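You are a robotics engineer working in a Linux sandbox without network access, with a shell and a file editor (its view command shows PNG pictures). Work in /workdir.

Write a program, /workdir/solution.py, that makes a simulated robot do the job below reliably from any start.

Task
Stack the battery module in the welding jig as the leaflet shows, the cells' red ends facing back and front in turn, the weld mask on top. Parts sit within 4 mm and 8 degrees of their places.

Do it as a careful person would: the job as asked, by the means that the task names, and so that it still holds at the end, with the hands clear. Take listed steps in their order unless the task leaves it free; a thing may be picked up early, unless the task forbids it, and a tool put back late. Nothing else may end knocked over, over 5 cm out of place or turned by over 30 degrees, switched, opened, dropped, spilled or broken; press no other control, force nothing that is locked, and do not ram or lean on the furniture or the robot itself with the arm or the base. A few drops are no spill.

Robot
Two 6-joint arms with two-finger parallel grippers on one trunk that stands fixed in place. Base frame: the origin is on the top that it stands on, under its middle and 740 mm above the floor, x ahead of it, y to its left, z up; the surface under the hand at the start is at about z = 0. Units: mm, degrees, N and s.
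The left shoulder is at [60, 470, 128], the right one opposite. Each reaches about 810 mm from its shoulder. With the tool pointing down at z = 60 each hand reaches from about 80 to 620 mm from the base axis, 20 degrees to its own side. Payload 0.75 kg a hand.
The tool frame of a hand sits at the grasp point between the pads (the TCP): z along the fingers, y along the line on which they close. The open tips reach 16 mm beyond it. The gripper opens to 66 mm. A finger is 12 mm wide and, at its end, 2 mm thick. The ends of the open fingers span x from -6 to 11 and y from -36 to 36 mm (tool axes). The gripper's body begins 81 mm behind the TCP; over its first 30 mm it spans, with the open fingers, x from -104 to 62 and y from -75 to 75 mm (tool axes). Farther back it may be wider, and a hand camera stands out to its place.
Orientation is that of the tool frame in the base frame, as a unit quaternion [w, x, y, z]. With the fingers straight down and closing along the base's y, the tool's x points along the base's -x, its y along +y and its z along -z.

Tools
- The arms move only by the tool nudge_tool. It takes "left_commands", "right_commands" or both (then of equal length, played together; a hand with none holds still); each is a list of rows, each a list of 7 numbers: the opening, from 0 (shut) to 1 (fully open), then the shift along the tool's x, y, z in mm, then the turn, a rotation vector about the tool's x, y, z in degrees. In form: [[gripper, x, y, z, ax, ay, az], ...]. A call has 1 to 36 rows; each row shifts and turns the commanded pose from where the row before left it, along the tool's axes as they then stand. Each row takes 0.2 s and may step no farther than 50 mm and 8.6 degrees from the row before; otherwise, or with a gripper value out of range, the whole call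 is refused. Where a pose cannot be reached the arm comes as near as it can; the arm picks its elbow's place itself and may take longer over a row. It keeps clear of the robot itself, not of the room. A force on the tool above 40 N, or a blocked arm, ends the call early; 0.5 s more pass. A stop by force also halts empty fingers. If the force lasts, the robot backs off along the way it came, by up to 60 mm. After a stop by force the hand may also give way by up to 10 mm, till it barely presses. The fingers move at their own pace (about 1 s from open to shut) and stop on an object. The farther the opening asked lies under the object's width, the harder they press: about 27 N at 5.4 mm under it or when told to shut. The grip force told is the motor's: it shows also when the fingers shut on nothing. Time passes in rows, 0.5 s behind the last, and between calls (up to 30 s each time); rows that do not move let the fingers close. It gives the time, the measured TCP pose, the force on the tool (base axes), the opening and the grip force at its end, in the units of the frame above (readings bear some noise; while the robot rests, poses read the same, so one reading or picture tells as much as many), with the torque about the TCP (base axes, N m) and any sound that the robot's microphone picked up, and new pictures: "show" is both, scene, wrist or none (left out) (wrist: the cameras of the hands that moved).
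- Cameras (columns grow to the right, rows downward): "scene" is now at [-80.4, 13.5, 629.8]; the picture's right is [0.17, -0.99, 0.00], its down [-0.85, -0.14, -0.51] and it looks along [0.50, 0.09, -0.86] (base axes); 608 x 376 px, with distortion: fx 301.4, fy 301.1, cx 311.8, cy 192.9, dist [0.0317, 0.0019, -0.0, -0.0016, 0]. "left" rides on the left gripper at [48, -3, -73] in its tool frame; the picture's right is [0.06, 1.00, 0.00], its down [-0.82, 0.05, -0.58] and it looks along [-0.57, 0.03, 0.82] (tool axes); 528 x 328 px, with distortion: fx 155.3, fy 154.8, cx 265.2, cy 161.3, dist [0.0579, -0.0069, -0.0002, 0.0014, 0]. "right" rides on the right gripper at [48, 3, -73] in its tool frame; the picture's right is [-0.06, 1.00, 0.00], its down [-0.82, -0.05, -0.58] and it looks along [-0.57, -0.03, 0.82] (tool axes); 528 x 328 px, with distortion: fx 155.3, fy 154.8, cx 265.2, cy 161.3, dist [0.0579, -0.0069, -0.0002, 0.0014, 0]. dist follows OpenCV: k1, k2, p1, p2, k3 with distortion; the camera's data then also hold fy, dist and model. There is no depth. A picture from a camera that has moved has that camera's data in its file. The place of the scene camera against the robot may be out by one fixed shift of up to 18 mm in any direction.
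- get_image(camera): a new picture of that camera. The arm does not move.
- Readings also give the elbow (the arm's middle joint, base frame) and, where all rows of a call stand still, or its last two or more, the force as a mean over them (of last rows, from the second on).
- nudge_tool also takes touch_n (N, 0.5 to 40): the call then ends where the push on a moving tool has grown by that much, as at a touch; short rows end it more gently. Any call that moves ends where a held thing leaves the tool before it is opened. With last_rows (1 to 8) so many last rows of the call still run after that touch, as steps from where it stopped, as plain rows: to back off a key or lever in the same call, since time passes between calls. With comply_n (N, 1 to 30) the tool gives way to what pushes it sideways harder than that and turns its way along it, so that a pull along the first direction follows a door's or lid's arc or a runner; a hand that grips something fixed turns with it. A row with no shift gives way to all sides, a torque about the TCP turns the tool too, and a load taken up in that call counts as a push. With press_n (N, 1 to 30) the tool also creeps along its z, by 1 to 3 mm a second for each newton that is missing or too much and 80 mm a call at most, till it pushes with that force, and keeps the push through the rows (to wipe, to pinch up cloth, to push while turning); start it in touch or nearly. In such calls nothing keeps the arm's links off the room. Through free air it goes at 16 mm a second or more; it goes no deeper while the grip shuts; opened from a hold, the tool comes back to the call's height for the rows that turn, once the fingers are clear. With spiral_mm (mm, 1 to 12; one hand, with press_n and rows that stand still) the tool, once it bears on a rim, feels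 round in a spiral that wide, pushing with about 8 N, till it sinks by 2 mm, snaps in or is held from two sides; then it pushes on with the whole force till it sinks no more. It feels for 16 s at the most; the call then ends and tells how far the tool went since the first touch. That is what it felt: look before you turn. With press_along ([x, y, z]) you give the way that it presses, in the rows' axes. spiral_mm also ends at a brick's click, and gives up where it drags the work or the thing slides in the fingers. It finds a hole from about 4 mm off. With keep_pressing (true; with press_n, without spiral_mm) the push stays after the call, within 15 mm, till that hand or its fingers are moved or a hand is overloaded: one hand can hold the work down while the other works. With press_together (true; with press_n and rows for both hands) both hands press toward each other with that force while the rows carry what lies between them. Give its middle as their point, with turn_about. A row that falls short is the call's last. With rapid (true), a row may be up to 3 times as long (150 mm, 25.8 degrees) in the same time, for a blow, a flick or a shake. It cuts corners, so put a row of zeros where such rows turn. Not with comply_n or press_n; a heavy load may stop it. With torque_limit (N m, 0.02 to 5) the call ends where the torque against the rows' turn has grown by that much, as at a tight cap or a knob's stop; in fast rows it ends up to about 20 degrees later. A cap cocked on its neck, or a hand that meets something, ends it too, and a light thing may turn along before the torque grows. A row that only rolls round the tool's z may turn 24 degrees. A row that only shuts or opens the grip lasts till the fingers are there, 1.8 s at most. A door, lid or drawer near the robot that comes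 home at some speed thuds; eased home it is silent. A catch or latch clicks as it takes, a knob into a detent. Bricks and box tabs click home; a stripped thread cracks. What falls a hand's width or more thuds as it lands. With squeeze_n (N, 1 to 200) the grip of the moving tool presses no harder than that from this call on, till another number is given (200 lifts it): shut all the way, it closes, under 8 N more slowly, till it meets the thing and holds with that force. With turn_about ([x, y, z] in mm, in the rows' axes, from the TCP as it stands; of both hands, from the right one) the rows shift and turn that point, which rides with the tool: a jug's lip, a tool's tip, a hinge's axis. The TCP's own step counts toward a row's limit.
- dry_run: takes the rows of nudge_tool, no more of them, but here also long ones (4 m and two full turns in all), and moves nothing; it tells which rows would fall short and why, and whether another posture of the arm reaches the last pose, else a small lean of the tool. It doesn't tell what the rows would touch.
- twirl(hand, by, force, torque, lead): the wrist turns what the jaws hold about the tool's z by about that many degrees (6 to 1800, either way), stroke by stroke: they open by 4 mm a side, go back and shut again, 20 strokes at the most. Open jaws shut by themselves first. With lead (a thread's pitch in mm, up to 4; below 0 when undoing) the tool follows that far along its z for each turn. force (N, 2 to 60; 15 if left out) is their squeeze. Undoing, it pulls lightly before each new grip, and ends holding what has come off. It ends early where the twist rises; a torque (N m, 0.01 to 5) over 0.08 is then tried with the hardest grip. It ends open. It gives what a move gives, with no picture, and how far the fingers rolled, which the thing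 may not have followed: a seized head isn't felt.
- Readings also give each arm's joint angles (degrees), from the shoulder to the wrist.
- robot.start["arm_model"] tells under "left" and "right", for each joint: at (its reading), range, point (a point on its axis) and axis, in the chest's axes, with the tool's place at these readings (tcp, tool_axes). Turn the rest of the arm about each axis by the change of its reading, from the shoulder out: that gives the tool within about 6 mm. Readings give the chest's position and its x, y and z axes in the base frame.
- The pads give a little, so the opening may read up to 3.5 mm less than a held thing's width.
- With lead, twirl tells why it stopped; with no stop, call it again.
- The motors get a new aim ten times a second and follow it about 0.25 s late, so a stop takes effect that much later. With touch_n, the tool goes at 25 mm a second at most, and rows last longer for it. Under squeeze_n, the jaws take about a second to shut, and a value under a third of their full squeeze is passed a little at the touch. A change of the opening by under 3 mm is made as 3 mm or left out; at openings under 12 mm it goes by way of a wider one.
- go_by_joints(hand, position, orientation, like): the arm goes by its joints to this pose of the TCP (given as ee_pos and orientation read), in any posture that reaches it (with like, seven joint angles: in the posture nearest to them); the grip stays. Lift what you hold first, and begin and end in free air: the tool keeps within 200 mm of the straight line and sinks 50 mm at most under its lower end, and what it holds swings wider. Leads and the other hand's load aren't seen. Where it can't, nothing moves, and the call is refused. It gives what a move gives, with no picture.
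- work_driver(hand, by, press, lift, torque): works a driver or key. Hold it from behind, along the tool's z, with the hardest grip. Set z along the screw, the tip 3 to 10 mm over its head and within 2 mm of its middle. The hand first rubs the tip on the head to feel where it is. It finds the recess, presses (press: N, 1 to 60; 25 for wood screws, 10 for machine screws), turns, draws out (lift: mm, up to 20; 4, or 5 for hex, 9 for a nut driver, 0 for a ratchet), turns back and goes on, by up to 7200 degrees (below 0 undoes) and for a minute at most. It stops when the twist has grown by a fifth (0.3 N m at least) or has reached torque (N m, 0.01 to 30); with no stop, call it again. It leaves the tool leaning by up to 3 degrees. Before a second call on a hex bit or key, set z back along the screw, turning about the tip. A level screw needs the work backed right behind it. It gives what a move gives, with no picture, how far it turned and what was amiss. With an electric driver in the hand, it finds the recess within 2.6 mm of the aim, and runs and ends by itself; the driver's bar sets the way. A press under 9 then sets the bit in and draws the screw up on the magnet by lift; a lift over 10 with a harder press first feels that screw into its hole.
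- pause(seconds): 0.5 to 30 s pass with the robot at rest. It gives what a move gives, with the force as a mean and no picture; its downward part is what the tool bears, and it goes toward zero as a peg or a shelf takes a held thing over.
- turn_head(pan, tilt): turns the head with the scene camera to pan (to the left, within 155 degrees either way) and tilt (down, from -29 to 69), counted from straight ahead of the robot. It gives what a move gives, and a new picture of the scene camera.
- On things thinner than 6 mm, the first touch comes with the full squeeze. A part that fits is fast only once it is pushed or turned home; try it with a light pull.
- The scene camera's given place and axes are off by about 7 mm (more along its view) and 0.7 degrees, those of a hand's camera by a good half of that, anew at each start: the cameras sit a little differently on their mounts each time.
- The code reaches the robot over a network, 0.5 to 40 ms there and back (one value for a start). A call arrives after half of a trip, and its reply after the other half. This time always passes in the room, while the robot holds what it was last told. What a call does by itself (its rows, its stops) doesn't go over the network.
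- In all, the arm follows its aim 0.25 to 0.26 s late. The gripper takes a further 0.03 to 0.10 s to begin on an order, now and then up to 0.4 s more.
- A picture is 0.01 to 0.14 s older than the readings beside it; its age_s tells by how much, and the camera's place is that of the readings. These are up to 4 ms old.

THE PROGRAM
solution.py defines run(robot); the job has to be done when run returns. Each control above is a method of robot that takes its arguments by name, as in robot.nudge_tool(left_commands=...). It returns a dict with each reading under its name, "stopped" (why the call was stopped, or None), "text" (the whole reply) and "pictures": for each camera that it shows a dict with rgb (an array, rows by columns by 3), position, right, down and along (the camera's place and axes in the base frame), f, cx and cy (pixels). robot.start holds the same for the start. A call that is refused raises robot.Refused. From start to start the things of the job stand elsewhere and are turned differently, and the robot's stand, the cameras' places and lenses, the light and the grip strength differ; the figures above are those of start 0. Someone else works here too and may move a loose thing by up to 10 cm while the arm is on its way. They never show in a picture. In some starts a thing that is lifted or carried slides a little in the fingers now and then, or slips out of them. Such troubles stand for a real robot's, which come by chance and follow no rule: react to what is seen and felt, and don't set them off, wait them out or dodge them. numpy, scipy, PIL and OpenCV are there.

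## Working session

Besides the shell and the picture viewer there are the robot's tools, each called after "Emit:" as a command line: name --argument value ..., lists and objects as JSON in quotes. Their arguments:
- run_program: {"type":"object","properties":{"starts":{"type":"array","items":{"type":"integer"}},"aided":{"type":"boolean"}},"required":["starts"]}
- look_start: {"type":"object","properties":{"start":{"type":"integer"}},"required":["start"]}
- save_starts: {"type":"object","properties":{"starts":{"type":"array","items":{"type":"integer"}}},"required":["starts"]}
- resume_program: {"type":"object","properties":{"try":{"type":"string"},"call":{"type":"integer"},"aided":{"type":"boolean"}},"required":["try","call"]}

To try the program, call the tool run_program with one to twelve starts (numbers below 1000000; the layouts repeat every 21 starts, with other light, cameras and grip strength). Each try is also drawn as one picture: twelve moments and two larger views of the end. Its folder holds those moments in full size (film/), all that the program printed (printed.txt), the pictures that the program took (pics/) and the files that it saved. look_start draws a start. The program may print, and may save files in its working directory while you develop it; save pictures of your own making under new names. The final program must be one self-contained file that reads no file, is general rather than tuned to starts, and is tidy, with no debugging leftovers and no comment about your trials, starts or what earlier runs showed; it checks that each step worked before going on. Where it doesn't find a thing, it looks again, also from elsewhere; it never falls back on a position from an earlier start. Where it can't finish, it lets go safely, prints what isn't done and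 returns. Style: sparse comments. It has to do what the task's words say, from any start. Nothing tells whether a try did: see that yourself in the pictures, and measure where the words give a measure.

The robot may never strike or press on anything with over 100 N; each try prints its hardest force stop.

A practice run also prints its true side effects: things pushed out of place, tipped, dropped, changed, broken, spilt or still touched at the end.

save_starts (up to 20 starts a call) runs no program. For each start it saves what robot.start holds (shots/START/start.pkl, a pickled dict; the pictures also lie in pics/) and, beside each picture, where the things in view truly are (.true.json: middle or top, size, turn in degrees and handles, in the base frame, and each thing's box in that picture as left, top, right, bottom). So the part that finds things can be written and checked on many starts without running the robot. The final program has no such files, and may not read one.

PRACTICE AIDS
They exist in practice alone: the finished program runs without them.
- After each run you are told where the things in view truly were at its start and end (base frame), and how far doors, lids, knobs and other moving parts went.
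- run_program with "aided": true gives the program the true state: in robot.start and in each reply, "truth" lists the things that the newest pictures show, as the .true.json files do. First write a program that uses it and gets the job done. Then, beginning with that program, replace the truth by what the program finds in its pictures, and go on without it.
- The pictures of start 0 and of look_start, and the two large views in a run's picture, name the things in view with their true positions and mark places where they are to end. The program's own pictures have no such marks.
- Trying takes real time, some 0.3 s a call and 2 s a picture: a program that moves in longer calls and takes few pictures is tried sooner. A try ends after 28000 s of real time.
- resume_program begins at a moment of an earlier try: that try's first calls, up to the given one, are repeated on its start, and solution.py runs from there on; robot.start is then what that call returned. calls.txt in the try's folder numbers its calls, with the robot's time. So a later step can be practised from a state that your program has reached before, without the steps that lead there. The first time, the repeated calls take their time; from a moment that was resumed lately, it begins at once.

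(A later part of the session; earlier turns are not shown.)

```bash
cd /workdir; cat src/g_world.py
```

```text
# ---------------------------------------------------------------- what is where

NOISE = spread([.15, .15, .25, .1, .1, .08])
SURE = np.zeros((6, 6))
ROUGH = [8, 8, .5, .2, .2, 4]
LINKS = ('link', 'black link', 'red link')
NO_KNOB = [(x, y, 15, 'orange', 1) for x in (-4, 0, 4) for y in (-2, 2)]


def swung(angle, pads=PADS):
    return pads @ pose(R=rot([0, angle, 0])) @ inv(pads)


def shifted(near, pads, doubt):
    """The fit of a held thing that has moved down, along the pads or round them, if that explains the picture much better."""
    moves = [(down, 0, 0) for down in range(-6, 19, 4)] + [(0, along, 0) for along in (-6, -3, 3, 6)]
    moves += [(down, 0, swing) for down in (-5, 0) for swing in (-15, -10, -5, 5, 10, 15)]
    if near.score < near.shape.need:
        moves += itertools.product(range(-8, 29, 4), range(-12, 13, 3), range(-18, 19, 6))
    ahead = pads[:3, 0] * [1, 1, 0]
    guesses = [near.guess @ swung(swing, pads) @ pose(along * ahead - [0, 0, down]) for down, along, swing in moves]
    fit = hunt(near.view, near.shape, guesses, near.prior + doubt, near.others, Fit.evidence)
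    gain = .15 if near.shape in [SHAPES[kind] for kind in LINKS] else .04
    if fit and fit.score > max(near.score + gain, .4) and fit.evidence() > near.evidence() + .07 * near.seen:
        return fit


class Thing:
    """Its pose is kept in the frame of the arm that holds it, else of the base it rests in, else of the robot."""

    def __init__(self, kind, base=None):
        self.kind, self.shape = kind, SHAPES[kind]
        self.holder, self.base, self.place, self.haunts, self.tried = None, base, None, [], []
        self.lost = self.done = self.handled = False


class World:
    def __init__(self, robot):
        self.belief = Belief()
        self.arms = [Arm(robot, hand, self.belief) for hand in ('left', 'right')]
        self.head = Head(robot, self.belief)
        self.things, self.area = [], None
        self.stand = self.add('stand', np.eye(4), np.zeros(6))

    def add(self, kind, T=None, sigmas=ROUGH, base=None):
        thing = Thing(kind, base)
        self.things.append(thing)
        self.locate(thing, np.eye(4) if T is None else T, sigmas, base)
        thing.lost = T is None
        return thing

    def locate(self, thing, T, sigmas, base=None):
        thing.base, thing.lost = base, False
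        self.belief.set(thing, T, spread(sigmas))

    def lay(self, thing, T):
        """Takes a thing to lie on the table at about this pose."""
        self.locate(thing, T, np.zeros(6))
        self.belief.loosen(thing, spread([2, 2, .5, .3, .3, 2], pose(R=T[:3, :3].T)))

    def known(self):
        return [t for t in self.things if not t.lost and not (t.base and t.base.lost)]

    def where(self, thing):
        T = self.belief[thing]
        return thing.holder.tool() @ T if thing.holder else self.belief[thing.base] @ T if thing.base else T

    def in_the_way(self, view, thing, T):
        """The other things that may hide a thing at pose T in the camera's frame, in that frame."""
        def extent(shape, pose_):
            X = apply(pose_, shape.corners.reshape(-1, 3))
            return (X[:, :2] / np.maximum(X[:, 2:], 1)).min(0), (X[:, :2] / np.maximum(X[:, 2:], 1)).max(0)
        low, high = extent(thing.shape, T)
        found = []
        for other in self.things:
            if other is not thing and other.kind != 'table' and (other in self.known() or other.base is thing):
                To = T @ self.belief[other] if other.base is thing else inv(view.T) @ self.where(other)
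                a, b = extent(other.shape, To)
                if (a < high + .1).all() and (b > low - .1).all():
                    found.append((other.shape, To))
        return found

    def match(self, view, thing, doubt=SURE, shape=None):
        """The fit of a thing where it is expected, with some added doubt."""
        belief, source, own = self.belief, view.source, thing.holder is view.source
        C, terms = (belief[source.mount], [(source.mount, np.eye(6))]) if own else source.camera(view)
        T = inv(C) @ (belief[thing] if own else self.where(thing))
        terms = [(key, -adjoint(inv(T)) @ block) for key, block in terms]
        terms += thing.holder.sway(thing.holder.q, thing) if thing.holder and not own else [(thing, np.eye(6))]
        H = belief.matrix(terms + ([(thing.base, adjoint(inv(belief[thing])))] if thing.base else []))
        others = () if shape else self.in_the_way(view, thing, T)
        return H, Fit(view, shape or thing.shape, T, H @ belief.cov @ H.T + doubt + NOISE, others)

    def see(self, view, thing, need=None, doubt=SURE, shape=None):
        """Whether the thing is where it is expected; if so, all estimates learn from it."""
        H, fit = self.match(view, thing, doubt, shape)
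        note_fit(view, thing, fit)  #dev
        if fit.score < (need or thing.shape.need) or fit.seen < 8:
            return False
        # An empty seat has much the same edges as a link, but shows the carrier in place of the knob.
        if thing.base and thing.kind in LINKS and likeness(view, NO_KNOB, view.T @ fit.T) > .6:
            return False
        self.belief.loosen(thing, doubt)
        self.belief.update(H, fit.prior, untwist(inv(fit.guess) @ fit.T), fit.cov)
        view.T = view.source.camera(view)[0]
        return True

    def see_either(self, view, thing, doubt, wide):
        """The same, but with the wide doubt where that explains the picture much better."""
        near, far = (self.match(view, thing, d)[1] for d in (doubt, wide))
        return self.see(view, thing, doubt=wide if far.evidence() > near.evidence() + .07 * near.seen else doubt)

    def mistaken(self, view, thing):
        """Mends the estimate, and says so, if a part fits the picture better turned round or shifted by a pitch of its holes."""
        fit, shape = self.match(view, thing)[1], thing.shape
        moves = [(pose([0, y, 0]), .05) for y in shape.repeats if y] + [(pose(yaw=180), .02)] * (shape.period == 360)
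        gains = [Fit(view, shape, fit.T @ move, fit.prior, fit.others, wide=False).score - fit.score - margin for move, margin in moves]
        if max(gains, default=0) > 0:
            note('  mistaken', thing.kind, fit.score, np.array(gains) * 100)  #dev
            self.locate(thing, self.belief[thing] @ moves[np.argmax(gains)][0], [1, 1, .5, .5, .5, 1], thing.base)
            return True

    def see_held(self, views, thing):
        """Sees how a thing sits in the fingers, allowing that it has slid or swung round the pads."""
        held = self.belief[thing]
        pads = inv(held) @ PADS
        steady, loose = spread([.3, .05, .3, .05, .4, .1], pads), spread([.7, .2, 1.3, .3, 1.5, .3], pads)
        nears = [self.match(view, thing, steady)[1] for view in views]
        moves = []
        for near, far in ((near, shifted(near, pads, loose)) for near in nears):
            if far:
                move = inv(near.guess) @ far.T
                others = [Fit(n.view, n.shape, n.guess @ move, n.prior + loose / 2, n.others).evidence() - n.evidence() for n in nears if n is not near]
                moves.append((far.evidence() - near.evidence() + sum(others) - .05 * sum(n.seen for n in nears), move))
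                note('  shifted', thing.kind, near.view.source.hand, near.score, far.score, untwist(inv(pads) @ move @ pads), others, moves[-1][0])  #dev
        gain, move = max(moves, key=lambda m: m[0], default=(0, None))
        if gain > 0:
            self.belief.set(thing, held @ move, spread([1, .4, 1, .6, 1.2, .6], inv(held @ move) @ PADS))
        return any([self.see(view, thing, thing.shape.need - .07, steady / len(views)) for view in views])

    def see_fingers(self, view):
        fingers = Thing('stand')
        fingers.holder = view.source
        self.belief.set(fingers, np.eye(4), np.zeros((6, 6)))
        hidden, view.hidden = view.hidden, np.zeros_like(view.hidden)
        found = self.see(view, fingers, .4, shape=finger_shape(view.width))
        view.hidden = hidden
        return found

    def uncovered(self, view, things):
        """Where the picture shows none of these things."""
        cover = np.zeros((view.h, view.w), np.uint8)
        for thing in (t for t in things if t.kind != 'table'):
            for box in apply(inv(view.T) @ self.where(thing), thing.shape.corners):
                X = np.concatenate([np.linspace(box[a], box[a | bit], 8) for a in range(8) for bit in (1, 2, 4) if not a & bit])
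                X = X[X[:, 2] > 10]
                if len(X) > 2:
                    cv2.fillConvexPoly(cover, cv2.convexHull(np.round(view.project(X)).astype(np.int32)), 1)
        return 1 - np.maximum(cv2.dilate(cover, np.ones((5, 5))), view.hidden).astype(np.float32)

    def relief(self):
        """A function that tells how far sets of points must and may be raised to rest on the table or on the known things."""
        heights, corner, pitch = np.zeros((500, 400), np.float32), np.array([-200, -750]), 3
        for box in sorted((box for t in self.known() for box in apply(self.where(t), t.shape.corners)), key=lambda box: box[:, 2].max()):
            cv2.fillConvexPoly(heights, cv2.convexHull(np.round((box[:, :2] - corner) / pitch).astype(np.int32)), box[:, 2].max())
        bounds = np.maximum(cv2.erode(heights, np.ones((3, 3))) - 15, 0), cv2.dilate(heights, np.ones((7, 7))) + 3
        return lambda X: [(View.sample(bound, (X[..., :2] - corner) / pitch) - X[..., 2]).max(1) for bound in bounds]

    def marks(self, thing):
        """The coloured marks of a thing; of a holder, with the parts that are still in it."""
        inside = [self.belief[t][:2, 3] for t in self.things if t.base is thing]
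        return [m for m in thing.shape.marks if not thing.shape.holds or m[2] <= thing.shape.top
                or any(abs(m[1] - y) < 16 and abs(m[0] - x) < 45 for x, y in inside)]

    def tumble(self, views, thing, area=None):
        """The likeliest pose of a lost part, which may lie in any way, and its score."""
        def within(view, area, height, margin):
            x, y, _ = view.on_level(np.argwhere(np.ones((view.h, view.w)))[:, ::-1], height).T.reshape(3, view.h, view.w)
            return (x > area[0] - margin) * (x < area[1] + margin) * (y > area[2] - margin) * (y < area[3] + margin)

        maps = []
        for view in views:
            # A colour counts for the thing unless something else may have it, and its lack counts unless something may hide it.
            own = self.uncovered(view, [t for t in self.known() if t.kind in (thing.kind, 'stand', 'leaflet', 'mask')])
            own *= within(view, self.area, 0, 15) * within(view, area or self.area, 40, 50)
            bare = self.uncovered(view, [t for t in self.known() if t.shape.top > 35])
            frame = np.pad(np.ones((view.h - 2, view.w - 2)), 1)
            tints = {name: view.filled(name) if thing.shape.overturns else view.tint(name) for name in {patch[2] for patch in thing.shape.skin}}
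            maps.append({name: cv2.GaussianBlur(tint * own - (1 - tint) * bare, (0, 0), 1.5) * frame for name, tint in tints.items()})
        self.maps = maps  #dev
        return tumble(views, maps, thing.shape, self.relief())

    def pin_down(self, views, thing, poses):
        """Takes a lost part as found if its edges show in two of the views near one of these rough poses."""
        shape, middle = thing.shape, pose(thing.shape.middle)

        def fits(T, sigmas=(3,) * 6, views=views):
            self.locate(thing, T, np.zeros(6))
            self.belief.loosen(thing, spread(sigmas, middle))
            return [self.match(view, thing)[1] for view in views]

        def best(poses):
            return max(poses, key=lambda T: sum(fit.evidence() for fit in fits(T)))

        poses = [T @ middle @ pose(R=flip) @ inv(middle) for T in poses for flip in FLIPS[::360 // shape.period][:2 + 2 * shape.overturns]]
        for _ in range(2 * shape.overturns):
            T = best([fit.view.T @ fit.T for T in poses for fit in fits(T, (4, 4, 6, 2, 7, 2)) if fit.evidence() > 10] or poses)
            poses = [T, *(T @ middle @ move @ inv(middle) for e in (-1, 1) for move in (pose([0, e * PITCH, 0]), pose(R=rot([0, e * 12, 0]))))]
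        each = np.array([fit.evidence() for fit in fits(best(poses))])
        thing.lost = (each > 10).sum() < 2 or not [k for k in np.argsort(-each) if self.see(views[k], thing)]
        note('  tumble', len(poses), each, thing.lost, apply(self.belief[thing], thing.shape.middle), self.belief[thing][2, :3])  #dev
        T, lying = self.belief[thing], shape.toppled(self.belief[thing])
        if not thing.lost and np.abs(apply(T, shape.corners) - apply(lying, shape.corners)).max() < 4.5:
            self.lay(thing, lying)

    def leads(self, view, thing, area=None, count=1):
        """Where on the table the picture suggests a lost thing, with scores."""
        if not thing.shape.marks:
            return [self.tumble([view], thing, area)]
        yaws = range(0, thing.shape.period, 15 if thing.kind in LINKS else 4)
        return sweep(view, self.marks(thing), area or self.area, yaws, self.uncovered(view, self.known()), count)

    def confirm(self, view, thing, T):
        """Takes a lost thing as found if a hand's picture shows its edges and colours near pose T."""
        turns = (-24, -12, 0, 12, 24) if thing.kind in LINKS else (0,)
        found = []
        for k, rest in enumerate(thing.shape.rests if thing.handled else thing.shape.rests[:1]):
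            guesses = [inv(view.T) @ T @ pose(yaw=turn + back) @ rest for turn in turns for back in (0, 180)[:1 + (k > 0)]]
            doubt = spread([4, 4, 1.5, .5, .5, 4], inv(rest))
            fit = hunt(view, thing.shape, guesses, doubt, self.in_the_way(view, thing, inv(view.T) @ T @ rest))
            if fit and fit.seen > 50:
                note('  confirm', thing.kind, k, fit.score, fit.seen, likeness(view, self.marks(thing), flat(view.T @ fit.T @ inv(rest), 0)), untwist(view.T @ fit.T @ inv(rest)))  #dev
                found.append((fit.score, flat(view.T @ fit.T @ inv(rest), 0), rest))
        score, T, rest = max(found, key=lambda f: f[0], default=(0, T, None))
        if score < .42 or likeness(view, self.marks(thing), T) < (.35 if upright(rest) else .15):
            return False
        self.lay(thing, T @ rest)
        thing.lost = not self.see(view, thing, .36)
        return not thing.lost


class Room:
    """The boxes that a hand and its load must keep clear of."""

    def __init__(self, world, without=(), extra=()):
        shapes = [*((t.shape, world.where(t)) for t in world.known() if not t.holder and t not in without), *extra]
        frames = np.array([T @ pose(box.mean(0)) for shape, T in shapes for box in shape.boxes])
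        self.half = np.concatenate([shape.boxes[:, 1] - shape.boxes[:, 0] for shape, _ in shapes]) / 2
        self.centre, self.axes, self.size = frames[:, :3, 3], frames[:, :3, :3], norm(self.half, 1)

    def clearance(self, T, balls, floor=True):
        X = apply(T, balls[:, :3])
        low, high = X.min(0) - 45, X.max(0) + 45
        near = norm(self.centre - np.clip(self.centre, low, high), 1) < self.size
        gap = (X[:, 2] - balls[:, 3]).min() if floor else 40.0
        if near.any():
            axes = self.axes[near].transpose(2, 0, 1)
            local = (axes @ X.T - (axes * self.centre[near]).sum(2, keepdims=True)).astype(np.float32)
            d = np.abs(local) - self.half[near].T[:, :, None].astype(np.float32)
            gap = min(gap, (np.sqrt((np.maximum(d, 0) ** 2).sum(0)) + np.minimum(d.max(0), 0) - balls[:, 3]).min())
        return min(gap, 40.0)


def shape_balls(shape, T=np.eye(4)):
    """Points all over a shape at pose T."""
    X = [np.stack(np.meshgrid(*(np.linspace(a, b, int((b - a) / 12) + 2) for a, b in box.T)), -1).reshape(-1, 3) for box in shape.boxes]
    X = apply(T, np.concatenate(X))
    return np.c_[X, np.zeros(len(X))]


def route(arm, goal, clearance, barred):
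    """A short way in joint space from the arm's place to the goal that keeps well clear of everything, or None."""
    error = arm.error(goal)

    def gap(q):
        return clearance(arm.chain.fk(q + error))

    nodes, least = [arm.q, goal], min(7, gap(arm.q) - 1.5, gap(goal) - 1.5)
    for q in (arm.q, goal):
        T = arm.tool(q)
        inward = np.r_[arm.shoulder[:2] - T[:2, 3], 0]
        shifts = [(0, 0, z) for z in (40, 90, 150)] + [(x, 0, z) for x in (-90, 90) for z in (10, 70)]
        shifts += [inward / norm(inward) * r + [0, 0, z] for r, z in ((40, 40), (70, 0), (70, 90), (140, 60), (140, 140), (-70, 90))]
        nodes += [n for n in (arm.joints_for(pose(s) @ T, q) for s in shifts) if n is not None]
        nodes.append(np.array([q[0], -5, 74, 0, 111, q[5]]))
    random = np.random.default_rng(0)

    def freedom(q):
        return gap(q) + .1 * arm.chain.fk(q)[2, 3]

    def climb(q):
        """Small random steps out of a narrow place."""
        for step in random.normal(size=(250, 6)) * [3, 3, 4, 2, 4, 4]:
            if arm.chain.allows(q + step) and min(gap(q + step), gap(q + step / 2)) > least and freedom(q + step) > freedom(q):
                q = q + step
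                yield q

    for _ in range(3):
        way = shortest(nodes, [arm.chain.fk(q)[:3, 3] for q in nodes], gap, least, barred)
        if way:
            return way
        nodes += [*list(climb(arm.q))[:40:2], *list(climb(goal))[:40:2]]


def shortest(nodes, places, gap, least, barred):
    """The cheapest way from the first node to the second, with a toll on narrow gaps."""
    def length(i, j):
        return max(norm(places[i] - places[j]), 2.5 * np.abs(nodes[i] - nodes[j]).max())

    def toll(i, j):
        n, total = int(length(i, j) / 12) + 1, 0.0
        for k in sorted(range(1, n + 1), key=lambda k: (k * .618) % 1):
            room = gap(nodes[i] + (nodes[j] - nodes[i]) * k / n)
            if room < least:
                return np.inf
            total += max(0, 30 - room) ** 2 / 6
        return np.inf if barred(np.linspace(nodes[i], nodes[j], min(n, 30) + 1)[1:]).any() else total

    queue, came = [(0.0, 0.0, 0, 0, True)], {}
    while queue:
        guess, cost, i, j, checked = heapq.heappop(queue)
        if j in came or guess == np.inf:
            continue
        if not checked:
            extra = toll(i, j)
            heapq.heappush(queue, (guess + extra, cost + extra, i, j, True))
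            continue
        came[j] = i
        if j == 1:
            way = [1]
            while came[way[-1]]:
                way.append(came[way[-1]])
            return [nodes[k] for k in reversed(way)]
        for k in set(range(len(nodes))) - set(came):
            c = cost + length(j, k) + 15
            heapq.heappush(queue, (c + length(k, 1), c, j, k, False))
```

```bash
cd /workdir; cat src/f_arm.py
```

```text
# ---------------------------------------------------------------- arms and head

MOUNT = {'left': pose([48, -3, -72.5], rot([-28.0, -26.4, 83.63])), 'right': pose([48, 3, -73], rot([-26.85, -28.5, 90.22]))}
SLACK = spread([.5, .5, .6, .2, .2, .15])
OPEN = 66.0
BAND = np.array([.27, .75, .2, .1, .08, .28])
SAG = np.array([0, .18, 0, 0, 0, 0])
FINGER_OUTLINE = np.array([[10, 1.5, 15.9], [10, 0, 16.6], [-.2, -.6, 15], [-22.6, 5.5, -51.5], [-22, 70, -55],
                           [20, 70, -45], [21.5, 36, -35], [19.8, 23.4, -34.4]])


class Trouble(Exception):
    """A step did not go as planned."""


class Unreached(Trouble):
    """The arm stopped short of its goal without touching anything."""


class Missing(Trouble):
    def __init__(self, thing):
        super().__init__(f'the {thing.kind} is not where it should be')
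        self.thing = thing


def finger_shape(width):
    s = Shape(2.0)
    for e in (-1, 1):
        for a, b, out, step in (((10, 1.5, 15.9), (18.4, 20.1, -26.8), (1, 0, 0), 2), ((8, -.1, 16.3), (1.8, -.4, 15.3), (0, 0, 1), 1),
                                ((.6, -.4, 16.1), (-20.3, 4.9, -44.8), (-1, 0, 0), 2), ((6.2, 7.4, -55.2), (17.9, 7.65, -55.1), (0, 0, 1), 1),
                                ((12.4, 6.3, -43.9), (20.2, 7.3, -52.3), (-1, 0, 0), 1), ((8.5, 5.5, -29.9), (11.2, 5.9, -41.6), (-1, 0, 0), 1)):
            a, b = ((np.array(p) + [0, width / 2, 0]) * [1, e, 1] for p in (a, b))
            s.line(a, b, out, DARK, trim=1, step=step)
    return s.done()


def hand_balls(width):
    """Fingers, cameras, body and wrist as balls (x, y, z, radius) in the tool's frame."""
    balls = [(x, e * (width / 2 + y), 16 - u, 0) for u in range(0, 53, 4) for e in (-1, 1)
             for x in np.linspace(-.335 * u, 10 + .195 * u, 3) for y in np.linspace(.09 * u, 2 + .43 * u, 2 + u // 20)]
    balls += [(x, e * (width / 2 + 17), z, 12) for x in (-12, 10) for z in (-48, -62, -76) for e in (-1, 1)]
    balls += [(x, y, z, r) for x, z, r in ((52, -78, 16), (-99, -132, 23)) for y in (-12, 12)]
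    balls += [(x, y, z, 13) for x in np.linspace(-91, 49, 8) for y in np.linspace(-62, 62, 7) for z in (-94, -112)]
    balls += [(x, y, -135, 22) for x in (-18, 18) for y in (-85, -60, 60, 85)]
    return np.array(balls + [(0, 0, -150, 55), (0, 0, -205, 50)], float)


WIDE_HAND = hand_balls(OPEN)


class Arm:
    """An arm with its camera. Its poses are the readings, corrected by what the camera has shown."""

    def __init__(self, robot, hand, belief):
        self.robot, self.hand, self.belief = robot, hand, belief
        self.chain = Chain(robot.start['arm_model'][hand], np.array(robot.start['chest position'], float))
        self.shoulder = self.chain.point[1]
        self.offset, self.flex, self.slack, self.mount = ((hand, k) for k in ('offset', 'flex', 'slack', 'mount'))
        belief.set(self.mount, MOUNT[hand], spread([2.5, 2.5, 4, .3, .3, .3]))
        belief.set(self.offset, np.zeros(6), spread([1, 1, 1.3, 2.2, 2, 2.2]))
        belief.set(self.flex, np.array([0, 0, 0, .3, .4, .4]), spread([0, .04, .08, .3, .3, .3]))
        belief.set(self.slack, np.zeros(6), SLACK)
        self.read(robot.start)
        self.pictured, self.opening, self.parked, self.touching = self.q, OPEN, False, False
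        self.held = self.grip = None
        # A sliding joint trails its command by its band of friction, on the side it came from.
        self.band, self.side, self.command = BAND.copy(), np.zeros(6), self.q

    def read(self, reply):
        w, x, y, z = reply[self.hand + '_orientation']
        T = pose(reply[self.hand + '_ee_pos'], Rotation.from_quat([x, y, z, w]).as_matrix())
        q = np.array(reply[self.hand + '_joint angles'], float)[JOINTS]
        T[:3, :3] = rigid(T[:3, :3] + self.chain.fk(q)[:3, :3])
        fine = self.chain.solve(T, q)
        self.q = q if fine is None else fine
        self.width = reply[self.hand + '_gripper_width']

    def error(self, q):
        return self.belief[self.offset] + self.belief[self.flex] * self.chain.torque(q)

    def tool(self, q=None):
        q = self.q if q is None else q
        return self.chain.fk(q + self.error(q)) @ twist(self.belief[self.slack])

    def joints_for(self, T, near=None):
        q = self.chain.ik(T @ inv(twist(self.belief[self.slack])), near)
        if q is not None:
            q = q - self.error(q - self.belief[self.offset])
            return q if (q > self.chain.low - 1).all() and (q < self.chain.high + 1).all() and q[2] > 13 else None

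    def view(self, pic):
        view = View(pic)
        view.call = len(CALLS)  #dev
        view.source, view.q, view.width, view.mount = self, self.q, self.width, self.belief[self.mount]
        way = untwist(inv(self.chain.fk(self.pictured)) @ self.chain.fk(self.q))
        self.belief.fade(self.slack, np.exp(-norm(way[:3]) / 250 - norm(way[3:]) / 90 - .01), SLACK)
        self.pictured = self.q
        for e in (-1, 1):
            X = (FINGER_OUTLINE + [0, self.width / 2, 0]) * [1, e, 1]
            X = np.concatenate([np.linspace(a, b, 12) for a, b in zip(X, np.roll(X, -1, 0))])
            uv = view.project(apply(inv(view.mount), X))
            cv2.fillPoly(view.hidden, [np.round(uv).astype(np.int32)], 1)
        view.hidden = cv2.dilate(view.hidden, np.ones((5, 5)))
        view.hidden[int(view.c[1] + .3 * view.f[1]):] = 1
        view.T = self.camera(view)[0]
        return view

    def sway(self, q, key):
        """How a pose that is kept in the tool's frame hangs on the estimated errors."""
        J, A = self.chain.jacobian(q + self.error(q))[1], adjoint(inv(self.belief[key]))
        return [(self.offset, A @ J), (self.flex, A @ J * self.chain.torque(q)), (self.slack, A), (key, np.eye(6))]

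    def camera(self, view):
        return self.tool(view.q) @ self.belief[self.mount], self.sway(view.q, self.mount)

    def rows(self, commands):
        poses = [self.chain.fk(q) for q in (self.command, *commands)]
        return [[self.opening / OPEN, *map(float, untwist(inv(a) @ b))] for a, b in zip(poses, poses[1:])]

    def refused(self, joints):
        """Which of these joint positions the robot would stop short of."""
        rows = self.rows([*np.linspace(self.command, joints[0], 5)[1:], *joints])
        try:
            short = re.search(r'fall short: row ([\d, ]+)', self.robot.dry_run(**{self.hand + '_commands': rows})['text'])
        except self.robot.Refused:
            short = None
        return np.isin(np.arange(len(joints)) + 5, [int(n) for n in re.findall(r'\d+', short[1])] if short else [])

    def send(self, commands, **options):
        parts = [int(max(norm(row[1:4]) / 45, norm(row[4:]) / 7.8)) + 2 for row in self.rows(commands)]
        commands = [q for a, b, n in zip((self.command, *commands), commands, parts) for q in np.linspace(a, b, n)[1:]]
        rows = self.rows(commands)
        for i in range(0, len(rows), 36):
            try:
                reply = self.robot.nudge_tool(**{self.hand + '_commands': rows[i:i + 36]}, **options)
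            except self.robot.Refused as refusal:
                raise Trouble(f'a move was refused: {refusal}')
            self.read(reply)
            self.command = commands[min(i + 36, len(rows)) - 1]
            note_arm(self)  #dev
            why = reply['stopped'] or next((key for key in reply if 'out of reach' in key), None)
            if why:
                self.command, self.side, self.touching = self.q, np.zeros(6), False
                raise (Trouble if reply['stopped'] else Unreached)(f'the {self.hand} arm stopped: {why}')
        return reply

    def look(self):
        return self.view(self.send([self.command], show='wrist')['pictures'][self.hand])

    def set_opening(self, opening):
        self.opening = opening
        self.send([self.command] * 2)

    def aim(self):
        return self.command - self.side * self.band

    def follow(self, path):
        """Moves through joint positions, a row for each, leading each joint by its friction."""
        commands, last = [], self.aim()
        for q in path:
            moved = np.abs(q - last) > .04
            self.side, last = np.where(moved, np.sign(q - last), self.side), np.where(moved, q, last)
            commands.append(q + self.side * self.band)
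        self.send(commands)

    def rebase(self):
        """In free air, what lies between command and arm is sag; moves then count from where the arm is."""
        if not self.touching:
            self.command = self.q + self.side * self.band

    def travel(self, nodes, speed=30.0):
        """Moves through the nodes at up to `speed` mm a row, starting and ending gently."""
        self.rebase()
        fine = [self.aim()]
        for q in nodes:
            fine += list(np.linspace(fine[-1], q, int(np.abs(q - fine[-1]).max() / 2) + 2)[1:])
        fine, poses = np.array(fine), [self.chain.fk(q) for q in fine]
        steps = np.array([untwist(inv(a) @ b) for a, b in zip(poses, poses[1:])])
        rows = np.r_[0, np.cumsum(np.maximum(norm(steps[:, :3], 1) / speed, norm(steps[:, 3:], 1) / (.2 * speed)) + 1e-9)]
        pace = np.ones(1)
        while pace.sum() < rows[-1]:
            k = np.arange(len(pace) + 1)
            pace = np.minimum(1, np.minimum(.3 + .35 * k, .15 + .3 * k[::-1]))
        at = np.cumsum(pace) / pace.sum() * rows[-1]
        path = np.array([np.interp(at, rows, column) for column in fine.T]).T
        self.follow([q - SAG * (self.chain.torque(q) - self.chain.torque(fine[0])) for q in path])

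    def line(self, start, goal):
        """Joint positions along the straight line between two poses."""
        shift, turn = goal[:3, 3] - start[:3, 3], rotvec(goal[:3, :3] @ start[:3, :3].T)
        nodes = [self.q]
        for s in np.linspace(0, 1, int(norm(shift) / 8 + norm(turn) / 4) + 2)[1:]:
            nodes.append(self.joints_for(pose(start[:3, 3] + s * shift, rot(s * turn) @ start[:3, :3]), nodes[-1]))
            if nodes[-1] is None:
                raise Unreached('a pose is out of reach')
        return nodes[1:]

    def move(self, goal, speed=14.0):
        self.travel(self.line(self.tool(self.aim() if self.touching else self.q), goal), speed)

    def rise(self, height):
        """Goes straight up, or as far as the arm reaches; returns how far."""
        here = self.tool()
        for h in np.arange(height, 1, -3):
            if self.joints_for(raised(here, h), self.q) is not None:
                with contextlib.suppress(Unreached):
                    self.move(raised(here, h), 8)
                break
        return self.tool()[2, 3] - here[2, 3]

    def miss(self, goal, point):
        here = self.tool()
        return np.r_[apply(goal, point) - apply(here, point), rotvec(goal[:3, :3] @ here[:3, :3].T)]

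    def effect(self, point):
        """How the joints shift a point of the tool and turn it, in the base's axes."""
        T, J = self.chain.jacobian(self.q + self.error(self.q))
        return np.kron(np.eye(2), T[:3, :3]) @ adjoint(pose(-np.asarray(point))) @ J

    def settle(self, goal, point=TIPS, across=.6, height=1.2, turn=.7, tries=8):
        """Brings a point of the tool to its place in the goal pose, always coming down on it with the shoulder."""
        limit = np.array([across, across, height, turn, turn, turn])
        self.rebase()
        for attempt in range(tries):
            miss, J = self.miss(goal, point) / limit, self.effect(point) / limit[:, None]
            note('    try', attempt, miss * limit)  #dev
            if np.abs(miss).max() < 1:
                return True
            best = np.inf
            for used in ([1, 2, 4], [0, 1, 2, 4], [1, 2, 4, 5], [0, 1, 2, 4, 5], [0, 1, 2, 3, 4, 5], [0], [5], [0, 5], [0, 3, 5]):
                dq = np.zeros(6)
                dq[used] = np.linalg.lstsq(J[:, used], miss, rcond=None)[0]
                cost = (np.maximum(np.abs(miss - J @ dq) - .5, 0) ** 2).sum() + .03 * len(used) + .1 * (3 in used)
                if cost < best:
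                    best, step = cost, dq * (.7 if attempt else 1)
            before, side, aim = self.q, self.side, self.aim() + step
            hop = np.array([0, .55, 0, 0, 0, 0]) if step[1] and step[1] < .4 else 0
            self.follow([aim - hop] * 2 + [aim - hop / 2, aim] if np.any(hop) else np.linspace(self.aim(), aim, 3)[1:])
            self.band += .15 * (step - self.q + before) * self.side * (self.side * side < 0) * [1, 1, 0, 0, 0, 1]
            self.band = np.clip(self.band, .5 * BAND, 1.5 * BAND)
        return np.abs(self.miss(goal, point) / limit).max() < 1

    def plunge(self, depth, point):
        """A short, quick move straight down, with no joint turning back."""
        J = self.effect(point)
        step = np.linalg.solve(J, [0, 0, -depth, 0, 0, 0])
        least = .035 * depth
        if step[1] < least:
            step[:] = 0
            step[1] = least
            step[[2, 4]] = np.linalg.lstsq(J[:3, [2, 4]], [0, 0, -depth] - least * J[:3, 1], rcond=None)[0]
        self.touching = True
        self.follow([self.aim() + step])

    def relax(self):
        """Takes the command back to where the arm is, so that it presses on nothing."""
        self.side, self.touching = np.zeros(6), False
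        self.send(np.linspace(self.command, self.q, 4)[1:])


class Head:
    def __init__(self, robot, belief):
        self.robot, self.belief = robot, belief

    def look(self, pan=0.0, tilt=58.0):
        view = View(self.robot.turn_head(pan=pan, tilt=tilt)['pictures']['scene'])
        self.belief.set(self, view.T, spread([10, 10, 12, .6, .6, .6]))
        view.source = self
        view.call = len(CALLS)  #dev
        return view

    def camera(self, view):
        return self.belief[self], [(self, np.eye(6))]
```

```bash
cd /workdir; cat src/c_view.py | sed -n 150,290p; cat dev/ed.py; cat dev/t_mc.py
```

```text
def seeds(view, shape, guess, prior, others=(), count=4):
    """The best poses on a grid over the prior, with their scores."""
    e = Edges(view, shape, guess, others)
    if len(e.uv) < 8:
        return []
    keep = np.unique(np.linspace(0, len(e.uv) - 1, 220).astype(int))
    L = np.linalg.cholesky(prior + 1e-8 * np.eye(6))
    _, sv, V = np.linalg.svd((e.J2[keep] @ L).reshape(-1, 6) / np.sqrt(len(keep)), full_matrices=False)
    pitch = 1.3
    while np.prod(2 * np.floor(2.8 * sv / pitch) + 1) > 8000:
        pitch *= 1.1
    axes = [np.arange(-m, m + 1) * pitch / s for m, s in zip(np.floor(2.8 * sv / pitch), np.maximum(sv, 1e-6))]
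    grid = np.stack(np.meshgrid(*axes, indexing='ij'), -1).reshape(-1, 6)
    grid = grid[norm(grid, 1) < 3.3]
    x = grid @ V @ L.T
    shift = np.moveaxis(e.J2[keep] @ x.T, 1, 2).astype(np.float32)
    a, b = e.response(e.uv[keep, None] + shift, keep)
    good = np.maximum(a - .8 * b - 1, 0)
    score = e.weight[keep] @ (good / (good + 4)) / e.weight[keep].sum() - .004 * (grid ** 2).sum(1)
    found = []
    while len(found) < count and score.max() > -1:
        k = score.argmax()
        found.append((score[k], guess @ twist(x[k])))
        score[np.sqrt(((shift - shift[:, k:k + 1]) ** 2).sum(2).mean(0)) < 2.2 * pitch] = -1
    return found


class Fit:
    """Pose T of a shape in the camera's frame, refined on its edges from a guess with covariance `prior`."""

    def __init__(self, view, shape, guess, prior, others=(), wide=True):
        self.view, self.shape, self.guess, self.others = view, shape, guess, others
        self.prior = prior + 1e-8 * np.eye(6)
        self.T, self.cov, self.score, self.seen = guess, self.prior, 0.0, 0.0
        starts = [T for _, T in seeds(view, shape, guess, prior, others)] if wide else [guess]
        tried = [t for t in map(self.refine, starts) if t]
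        if tried:
            _, self.T, self.cov, self.score, self.seen, self.edges, self.offset = max(tried, key=lambda t: t[0])

    def evidence(self):
        return (self.score - .25) * self.seen

    def refine(self, T):
        info = np.linalg.inv(self.prior)
        for reach in (4.0, 3.0, 2.2, 1.8, 1.5, 1.5):
            e = Edges(self.view, self.shape, T, self.others, None if reach in (4.0, 1.8) else idx)
            idx = e.idx
            if len(idx) < 8:
                return None
            d, sure = e.match(np.full(len(idx), reach))
            x0, x = untwist(inv(self.guess) @ T), np.zeros(6)
            for _ in range(3):
                w = e.weight * sure / (1 + ((d - e.J @ x) / (.3 * reach)) ** 2)
                w *= min(1, 150 / (w.sum() + 1e-6)) / .7 ** 2
                H = e.J.T @ (e.J * w[:, None]) + info
                x = np.linalg.solve(H, e.J.T @ (w * d) - info @ x0)
            T = T @ twist(x)
        r = d - e.J @ x
        seen = e.weight.sum()
        score = (e.weight * sure * np.exp(-.5 * (r / .6) ** 2)).sum() / seen
        return score - .003 * (x0 @ info @ x0), T, np.linalg.inv(H), score, seen, e, np.where(sure > .2, r, np.nan)


def hunt(view, shape, guesses, prior, others=(), merit=lambda fit: fit.score * min(1, fit.seen / 30)):
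    """The best fit around any of several guesses."""
    found = sorted((s for T in guesses for s in seeds(view, shape, T, prior, others, 2)), key=lambda s: -s[0])
    fits = [Fit(view, shape, T, prior, others, wide=False) for _, T in found[:8]]
    return max(fits, key=merit, default=None)


def likeness(view, marks, T):
    """How well the colours agree with the marks of a shape at pose T: 1 at best."""
    uv = view.pixels(apply(T, [m[:3] for m in marks]))
    shown = [(m[4], View.sample(view.tint(m[3]), p[None])[0]) for m, p, ok in zip(marks, uv, view.inside(uv)) if ok]
    return sum(w * tint for w, tint in shown) / max(sum(w for w, _ in shown if w > 0), .1)


def coverage(view, maps, shape, p, R):
    """For many poses of a shape's middle: the solid angle over which its skin's colours are borne out, and the whole."""
    point, normal, tint, shows = (np.array(column) for column in zip(*shape.skin))
    turns = (view.T[:3, :3].T @ R).transpose(0, 2, 1)
    C = point @ turns + apply(inv(view.T), p)[:, None]
    area = np.maximum(-(normal @ turns * C).sum(2), 0) / np.maximum(norm(C, 2), 180) ** 3
    uv = view.project(C)
    found = sum(View.sample(maps[name], uv) * (tint == name) for name in maps)
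    return (area * np.where(shows, found, -np.maximum(found, 0))).sum(1), (area * shows).sum(1) + 1e-6


def tumble(views, maps, shape, relief, count=3000):
    """The score and pose in which a shape's skin best covers its colours, resting on the relief in any way that it can."""
    random = np.random.default_rng(0)
    hull = np.concatenate([shape.corners.reshape(-1, 3) - shape.middle, [patch[0] for patch in shape.skin[::2]]])

    def scores(p, R):
        return sum(np.array(coverage(view, m, shape, p, R)) for view, m in zip(views, maps))

    spots = np.argwhere(maps[0][shape.skin[0][2]] > .5)[:, ::-1]
    if len(spots) < 40:
        return 0.0, np.eye(4)
    p = views[0].on_level(random.choice(spots, count), random.uniform(0, 110, count))
    R = Rotation.from_quat(random.normal(size=(count, 4))).as_matrix()
    for size in np.geomspace(25, .7, 18):
        R[(R[:, 2, 2] < -.4) & (not shape.overturns)] *= [1, -1, -1]
        p[:, 2] += np.clip(0, *relief(p[:, None] + hull @ R.transpose(0, 2, 1)))
        best = np.argsort(-scores(p, R)[0])[:count // 10].repeat(10)
        step = random.normal(size=(count, 6)) * size * (np.arange(count) % 10 > 0)[:, None]
        flip = FLIPS[random.integers(4, size=count) * (np.arange(count) % 10 > 7)]
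        p, R = p[best] + .6 * step[:, :3], R[best] @ flip @ Rotation.from_rotvec(step[:, 3:] * RAD).as_matrix()
    agree, whole = scores(p[:1].repeat(4, 0), R[0] @ FLIPS)
    k = np.argmax(agree / whole + .001 * (R[0] @ FLIPS)[:, 2, 2])
    return agree[k] / whole[k], pose(p[0], R[0] @ FLIPS[k]) @ pose(-shape.middle)


def sweep(view, marks, area, yaws, free=1, count=1, pitch=3.0):
    """Poses on the table, in the area (x0, x1, y0, y1), at which the colours agree best with the marks, with their scores."""
    pad = int(max(np.hypot(*m[:2]) for m in marks) / pitch) + 2
    xs, ys = (np.arange(a - pad * pitch, b + (pad + 1) * pitch, pitch) for a, b in (area[:2], area[2:]))
    nx, ny = len(xs) - 2 * pad, len(ys) - 2 * pad
    layers = {}
    for z in {m[2] for m in marks}:
        C = apply(inv(view.T), np.stack(np.meshgrid(xs, ys, [z], indexing='ij'), -1)[:, :, 0])
        uv = view.project(C)
        shown = view.inside(uv) & (C[..., 2] > 10)
        for tint in {m[3] for m in marks if m[2] == z}:
            layers[z, tint] = View.sample(view.tint(tint) * free, uv) * shown
    best, turn = np.full((nx, ny), -9, np.float32), np.zeros((nx, ny))
    for yaw in yaws:
        total = np.zeros((nx, ny), np.float32)
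        shifts = np.round(apply(pose(yaw=yaw), [m[:3] for m in marks])[:, :2] / pitch).astype(int) + pad
        for (i, j), (_, _, z, tint, weight) in zip(shifts, marks):
            total += np.float32(weight) * layers[z, tint][i:i + nx, j:j + ny]
        turn[total > best] = yaw
        best = np.maximum(best, total)
    found, r, full = [], int(30 / pitch), sum(m[4] for m in marks if m[4] > 0)
    for _ in range(count):
        i, j = np.unravel_index(best.argmax(), best.shape)
        found.append((float(best[i, j]) / full, pose([xs[i + pad], ys[j + pad], 0], yaw=turn[i, j])))
        best[max(i - r, 0):i + r + 1, max(j - r, 0):j + r + 1] = -9
    return found
def sub(f,a,b,n=1):
    f='/workdir/src/'+f.removesuffix('.py')+'.py' if '/' not in f else f
    s=open(f).read(); assert a in s,(f,a); open(f,'w').write(s.replace(a,b) if n==0 else s.replace(a,b,n))
def cut(f,a,b,new=''):
    f='/workdir/src/'+f.removesuffix('.py')+'.py' if '/' not in f else f
    s=open(f).read(); i=s.index(a); j=s.index(b,i) if b else len(s); open(f,'w').write(s[:i]+new+s[j:])
from fake import *
import core,fake
def middle(t): return getattr(t.shape,'middle',np.array([0,0,7.]))
def getjob(run,left):
    L=load(run);fake.start=lambda i:L['start'];r=Fake(0)
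    for c,s in L['states'].items():
        job=restore(s,r)
        if len(job.todo)==left: break
    else: return None
    r.body=job.body;r.dry=0;job.tested={}
    for t in job.world.things: t.tried=[]
    for a in job.arms: r.q[a.hand]=a.q.copy();r.c[a.hand]=np.array(a.command);a.parked=True
    return job
def sim(job,t,place,log):
    w=job.world
    def pick(arm,th,g):
        log.append(f'{arm.hand[0]}{g.lean:.0f}/{g.thick:.0f}{"s" if g.skew else ""}')
        job.belief.set(th,inv(g.T),SURE);th.holder,th.base,arm.held,arm.grip=arm,None,th,g
    def put(arm,p,turn=0):
        th=arm.held;th.holder=arm.held=None;th.place=p;w.locate(th,p.T@pose(yaw=turn),ROUGH,p.base);log.append('J' if p is place else f'({p.T[0,3]:.0f},{p.T[1,3]:.0f},t{tilt_of(p.T):.0f})')
    job.pick,job.put=pick,put
    for k in range(6):
        try: job.bring([t],place)
        except Trouble as e: log.append('!'+str(e)[:12]);return False
        if t.place is place: return True
    return False
def drop(job,t,rng,rests):
    w=job.world;a=w.where(t)[:2,3];b=job.belief[job.jig][:2,3];room=Room(w,[t]);balls=shape_balls(t.shape)
    while True:
        p=a+(b-a)*rng.uniform(0,1)+rng.normal(size=2)*70
        R=pose(yaw=rng.uniform(0,360))@rests[rng.integers(len(rests))]
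        T=pose([*(p-apply(R,middle(t))[:2]),0])@R
        if room.clearance(T,balls,floor=False)>2 and p[0]>-20 and foot_gap(apply(T,balls[:,:3])).min()>-5: return T
if __name__=='__main__':
    kind=sys.argv[1];n=int(sys.argv[2]);seed=int(sys.argv[3]);only=[int(x) for x in sys.argv[4:]]
    runs=['028_start%d'%i for i in(43,49,69,72,54,68,60,61,57)];ok=0
    for i in only or range(n):
        rng=np.random.default_rng(seed*1000+i);run=runs[i%len(runs)]
        job=getjob(run,int(rng.integers(*{'cell':(10,16),'link':(4,9)}[kind])));w=job.world
        t=next((t for t in w.known() if t.kind==kind and not t.done),None)
        if not t: continue
        T=drop(job,t,rng,t.shape.rests[kind=='cell':]);w.locate(t,T,ROUGH);t.handled=True
        log=[];t0=time.time();res=sim(job,t,job.todo[0][1],log);ok+=res
        print(i,run[9:],apply(T,middle(t)).round(),T[:3,2].round(1),'OK' if res else 'FAIL',' '.join(log),'dry',job.robot.dry,f'{time.time()-t0:.0f}s',flush=True)
    print(ok)
```

```bash
cd /workdir; cat dev/t_long.py dev/t_pin.py dev/x_inj2.py dev/mkres.py; cat dev/hook.py
```

```text
from drops import *
import os
def dataset():
    if os.path.exists('/tmp/long.pkl'): return pickle.load(open('/tmp/long.pkl','rb'))
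    out=[]
    for d in drops(RUNS):
        job,t,vs=scene(*d,limit=12);name=t.shape.skin[0][2];use=[]
        for v in vs:
            own=job.world.uncovered(v,[x for x in job.world.known() if x.kind in('stand','leaflet','jig')])
            if (v.tint(name)*own>.5).sum()>900 and v.T[2,3]>150 and all(norm(v.T[:3,3]-u.T[:3,3])>60 for u in use): use.append(v)
        out.append((d,[v.call for v in use[:3]]))
    pickle.dump(out,open('/tmp/long.pkl','wb'));return out
def box(im,v,T,shape,c):
    X=v.pixels(apply(T,shape.corners[0])).round().astype(int)
    for a in range(8):
        for bit in(1,2,4):
            if not a&bit: cv2.line(im,tuple(X[a].tolist()),tuple(X[a|bit].tolist()),c,1)
def get(i):
    d,calls=dataset()[i]
    if not calls: return None,None,[]
    job,t,vs=scene(*d[:3],max(calls));return job,t,[v for v in vs if v.call in calls]
if __name__=='__main__':
    ims=[];lab=[]
    for i in map(int,sys.argv[1:]) if sys.argv[1:] else range(len(dataset())):
        job,t,vs=get(i)
        if not vs: print(i,'no views');continue
        w=job.world;t0=time.time();s1,T1=w.tumble(vs[:1],t);s,T=w.tumble(vs,t,square(apply(T1,t.shape.middle),205))
        print(i,t.kind,len(vs),f'{s1:.2f}',apply(T1,t.shape.middle).round(),f'{s:.2f}',apply(T,t.shape.middle).round(),T[2,:3],f'{time.time()-t0:.1f}s')
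        for v in vs+[vs[0]]*(3-len(vs)):
            im=np.clip(v.rgb,0,255).astype('uint8').copy();box(im,v,T,t.shape,(0,255,0));ims.append(cv2.resize(im[:210,114:414],None,fx=.9,fy=.9));lab.append(i)
    montage(ims[:48],6,labels=lab)
from t_long import *
ims=[];lab=[]
for i in map(int,sys.argv[2:]) if sys.argv[2:] else range(int(sys.argv[1]),len(dataset()),2):
    job,t,vs=get(i);w=job.world;t0=time.time();s1,T1=w.tumble(vs[:1],t);area=square(apply(T1,t.shape.middle),205) if s1>.15 else None
    R=[w.tumble(vs[k:]+vs[:k],t,area) for k in range(len(vs))];w.pin_down(vs,t,[T for s,T in R])
    print(i,t.kind,f'{s1:.2f} {R[0][0]:.2f}',NOTES[-1][2:],f'{time.time()-t0:.0f}s',flush=True)
    pickle.dump((t.lost,w.belief[t]),open(f'/tmp/pin_{i}.pkl','wb'))
INJ = {}
_go, _follow, _rows = Rig.go, Arm.follow, Arm.rows
def go(self, arm, T):
    k = arm.held and arm.held.kind
    if k and INJ['want'].get(k) and norm(arm.tool()[:2, 3] - T[:2, 3]) > 60:
        INJ['want'][k] -= 1; INJ['arm'] = arm
    try: return _go(self, arm, T)
    finally: INJ['arm'] = None
def follow(self, path):
    if INJ.get('arm') is not self: return _follow(self, path)
    INJ['arm'] = None
    k = max(1, int(len(path) * INJ['rng'].uniform(0, 1)))
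    INJ['open'] = min(66, self.width + 6) / 66
    _follow(self, path[:k + 1])
    note('DROP', self.held.kind, untwist(self.tool() @ self.belief[self.held]))
    INJ['open'] = None
    self.set_opening(min(66, self.width + 6)); self.set_opening(0)
    raise Trouble('dropped')
def rows(self, commands):
    r = _rows(self, commands)
    if INJ.get('open'):
        for x in r[-2:]: x[0] = INJ['open']
    return r
Rig.go, Arm.follow, Arm.rows = go, follow, rows

def real_run(robot):
    job = Job(robot); job.survey(); job.todo = job.steps()
    rng = INJ['rng'] = np.random.default_rng(int(robot.start['left_ee_pos'][0] * 10) + int(robot.start['right_ee_pos'][1] * 10) % 1000)
    INJ['want'] = {'carrier': 2, 'mask': 3}
    fails = []
    while job.todo:
        checkpoint(job)
        try: job.fill(*job.todo[0])
        except Trouble as e:
            note('FAILED', job.todo[0][0], e); fails.append(job.todo[0][0]); job.withdraw()
            if job.todo[0][0] == 'plate': break
            if job.todo[0][0] == 'carrier': job.todo = job.todo[:1] + job.todo[-1:]
        job.todo.pop(0)
    print('failed', fails, INJ['want'])
    job.withdraw()
import sys,pickle,subprocess
run,call,n=sys.argv[1],int(sys.argv[2]),int(sys.argv[3])
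L=pickle.load(open(f'/workdir/runs/{run}/log.pkl','rb'))
open('/tmp/x_state.py','w').write(f'STATE={L["states"][call]!r}\nNSTEP={n}\n')
print(subprocess.run(['python','build.py','/tmp/x_state.py','dev/x_res.py',*sys.argv[4:]],cwd='/workdir',capture_output=True,text=True).stdout)
import pickle, time, traceback, os
np.set_printoptions(precision=1, suppress=True, linewidth=200)
CALLS, NOTES, FITS, ARMS = [], [], [], []
def note(*a):
    s = f'{len(CALLS)} ' + ' '.join(f'{x:.2f}' if isinstance(x, (float, np.floating)) else str(x) for x in a)
    NOTES.append(s)
def note_fit(view, thing, fit):
    d = untwist(inv(fit.guess) @ fit.T)
    r = dict(call=view.call, cam=getattr(view.source, 'hand', 'scene'), kind=thing.kind, held=bool(thing.holder), score=fit.score, seen=fit.seen, T=fit.T, guess=fit.guess,
             prior=fit.prior, cov=fit.cov, C=view.T.copy(), width=view.width, mount=view.mount, others=[(next(k for k, v in SHAPES.items() if v is s), T) for s, T in fit.others],
             hidden=np.packbits(view.hidden))
    if hasattr(fit, 'edges'): r.update(uv=fit.edges.uv.astype('float32'), offset=fit.offset.astype('float32'))
    FITS.append(r)
    note('  fit', len(FITS) - 1, thing.kind, 'held' if thing.holder else '', fit.score, int(fit.seen), d, 'chi', float(np.sqrt(d @ np.linalg.solve(fit.prior, d))))
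def note_arm(arm):
    ARMS.append(dict(call=len(CALLS), hand=arm.hand, q=arm.q.copy(), command=np.array(arm.command), side=arm.side.copy(), band=arm.band.copy(), tool=arm.tool()))
import io
class Saver(pickle.Pickler):
    def persistent_id(self, o):
        if isinstance(o, type) and globals().get(o.__name__) is o: return ('cls', o.__name__)
        if isinstance(o, Shape): return ('shape', next(k for k, v in SHAPES.items() if v is o))
        if isinstance(o, Grip): return ('grip', next((k, v.grips.index(o)) for k, v in SHAPES.items() if o in v.grips))
        if isinstance(o, Recorder) or type(o).__name__ == 'Fake': return ('robot', 0)
def checkpoint(job):
    f = io.BytesIO(); Saver(f).dump(job); STATES[len(CALLS)] = f.getvalue(); note('checkpoint', len(job.todo))
def restore(data, robot):
    class Loader(pickle.Unpickler):
        def persistent_load(self, p): return globals()[p[1]] if p[0] == 'cls' else SHAPES[p[1]] if p[0] == 'shape' else SHAPES[p[1][0]].grips[p[1][1]] if p[0] == 'grip' else robot
    return Loader(io.BytesIO(data)).load()
STATES = {}
class Recorder:
    def __init__(self, robot):
        self.inner, self.start, self.Refused = robot, robot.start, robot.Refused
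    def __getattr__(self, name):
        f = getattr(self.inner, name)
        def call(**k):
            r = f(**k)
            d = {a: b for a, b in r.items() if a not in ('pictures',)}
            d['pictures'] = {c: {a: b for a, b in p.items() if a != 'rgb'} for c, p in r.get('pictures', {}).items()}
            CALLS.append((name, k, d))
            if r.get('stopped'): note('STOPPED', r['stopped'])
            return r
        return call
def dev_run(robot, main):
    t = time.time(); c = time.process_time()
    try:
        main(Recorder(robot))
    except Exception:
        note(traceback.format_exc()); print(traceback.format_exc()[-120:])
    print('calls', len(CALLS), 'wall', int(time.time() - t), 'cpu', int(time.process_time() - c))
    open('notes.txt', 'w').write('\n'.join(NOTES) + '\n')
    start = dict(robot.start); start['pictures'] = {c: {a: b for a, b in p.items() if a != 'rgb'} for c, p in start.get('pictures', {}).items()}
    pickle.dump(dict(calls=CALLS, fits=FITS, arms=ARMS, start=start, states=STATES), open('log.pkl', 'wb'))
```

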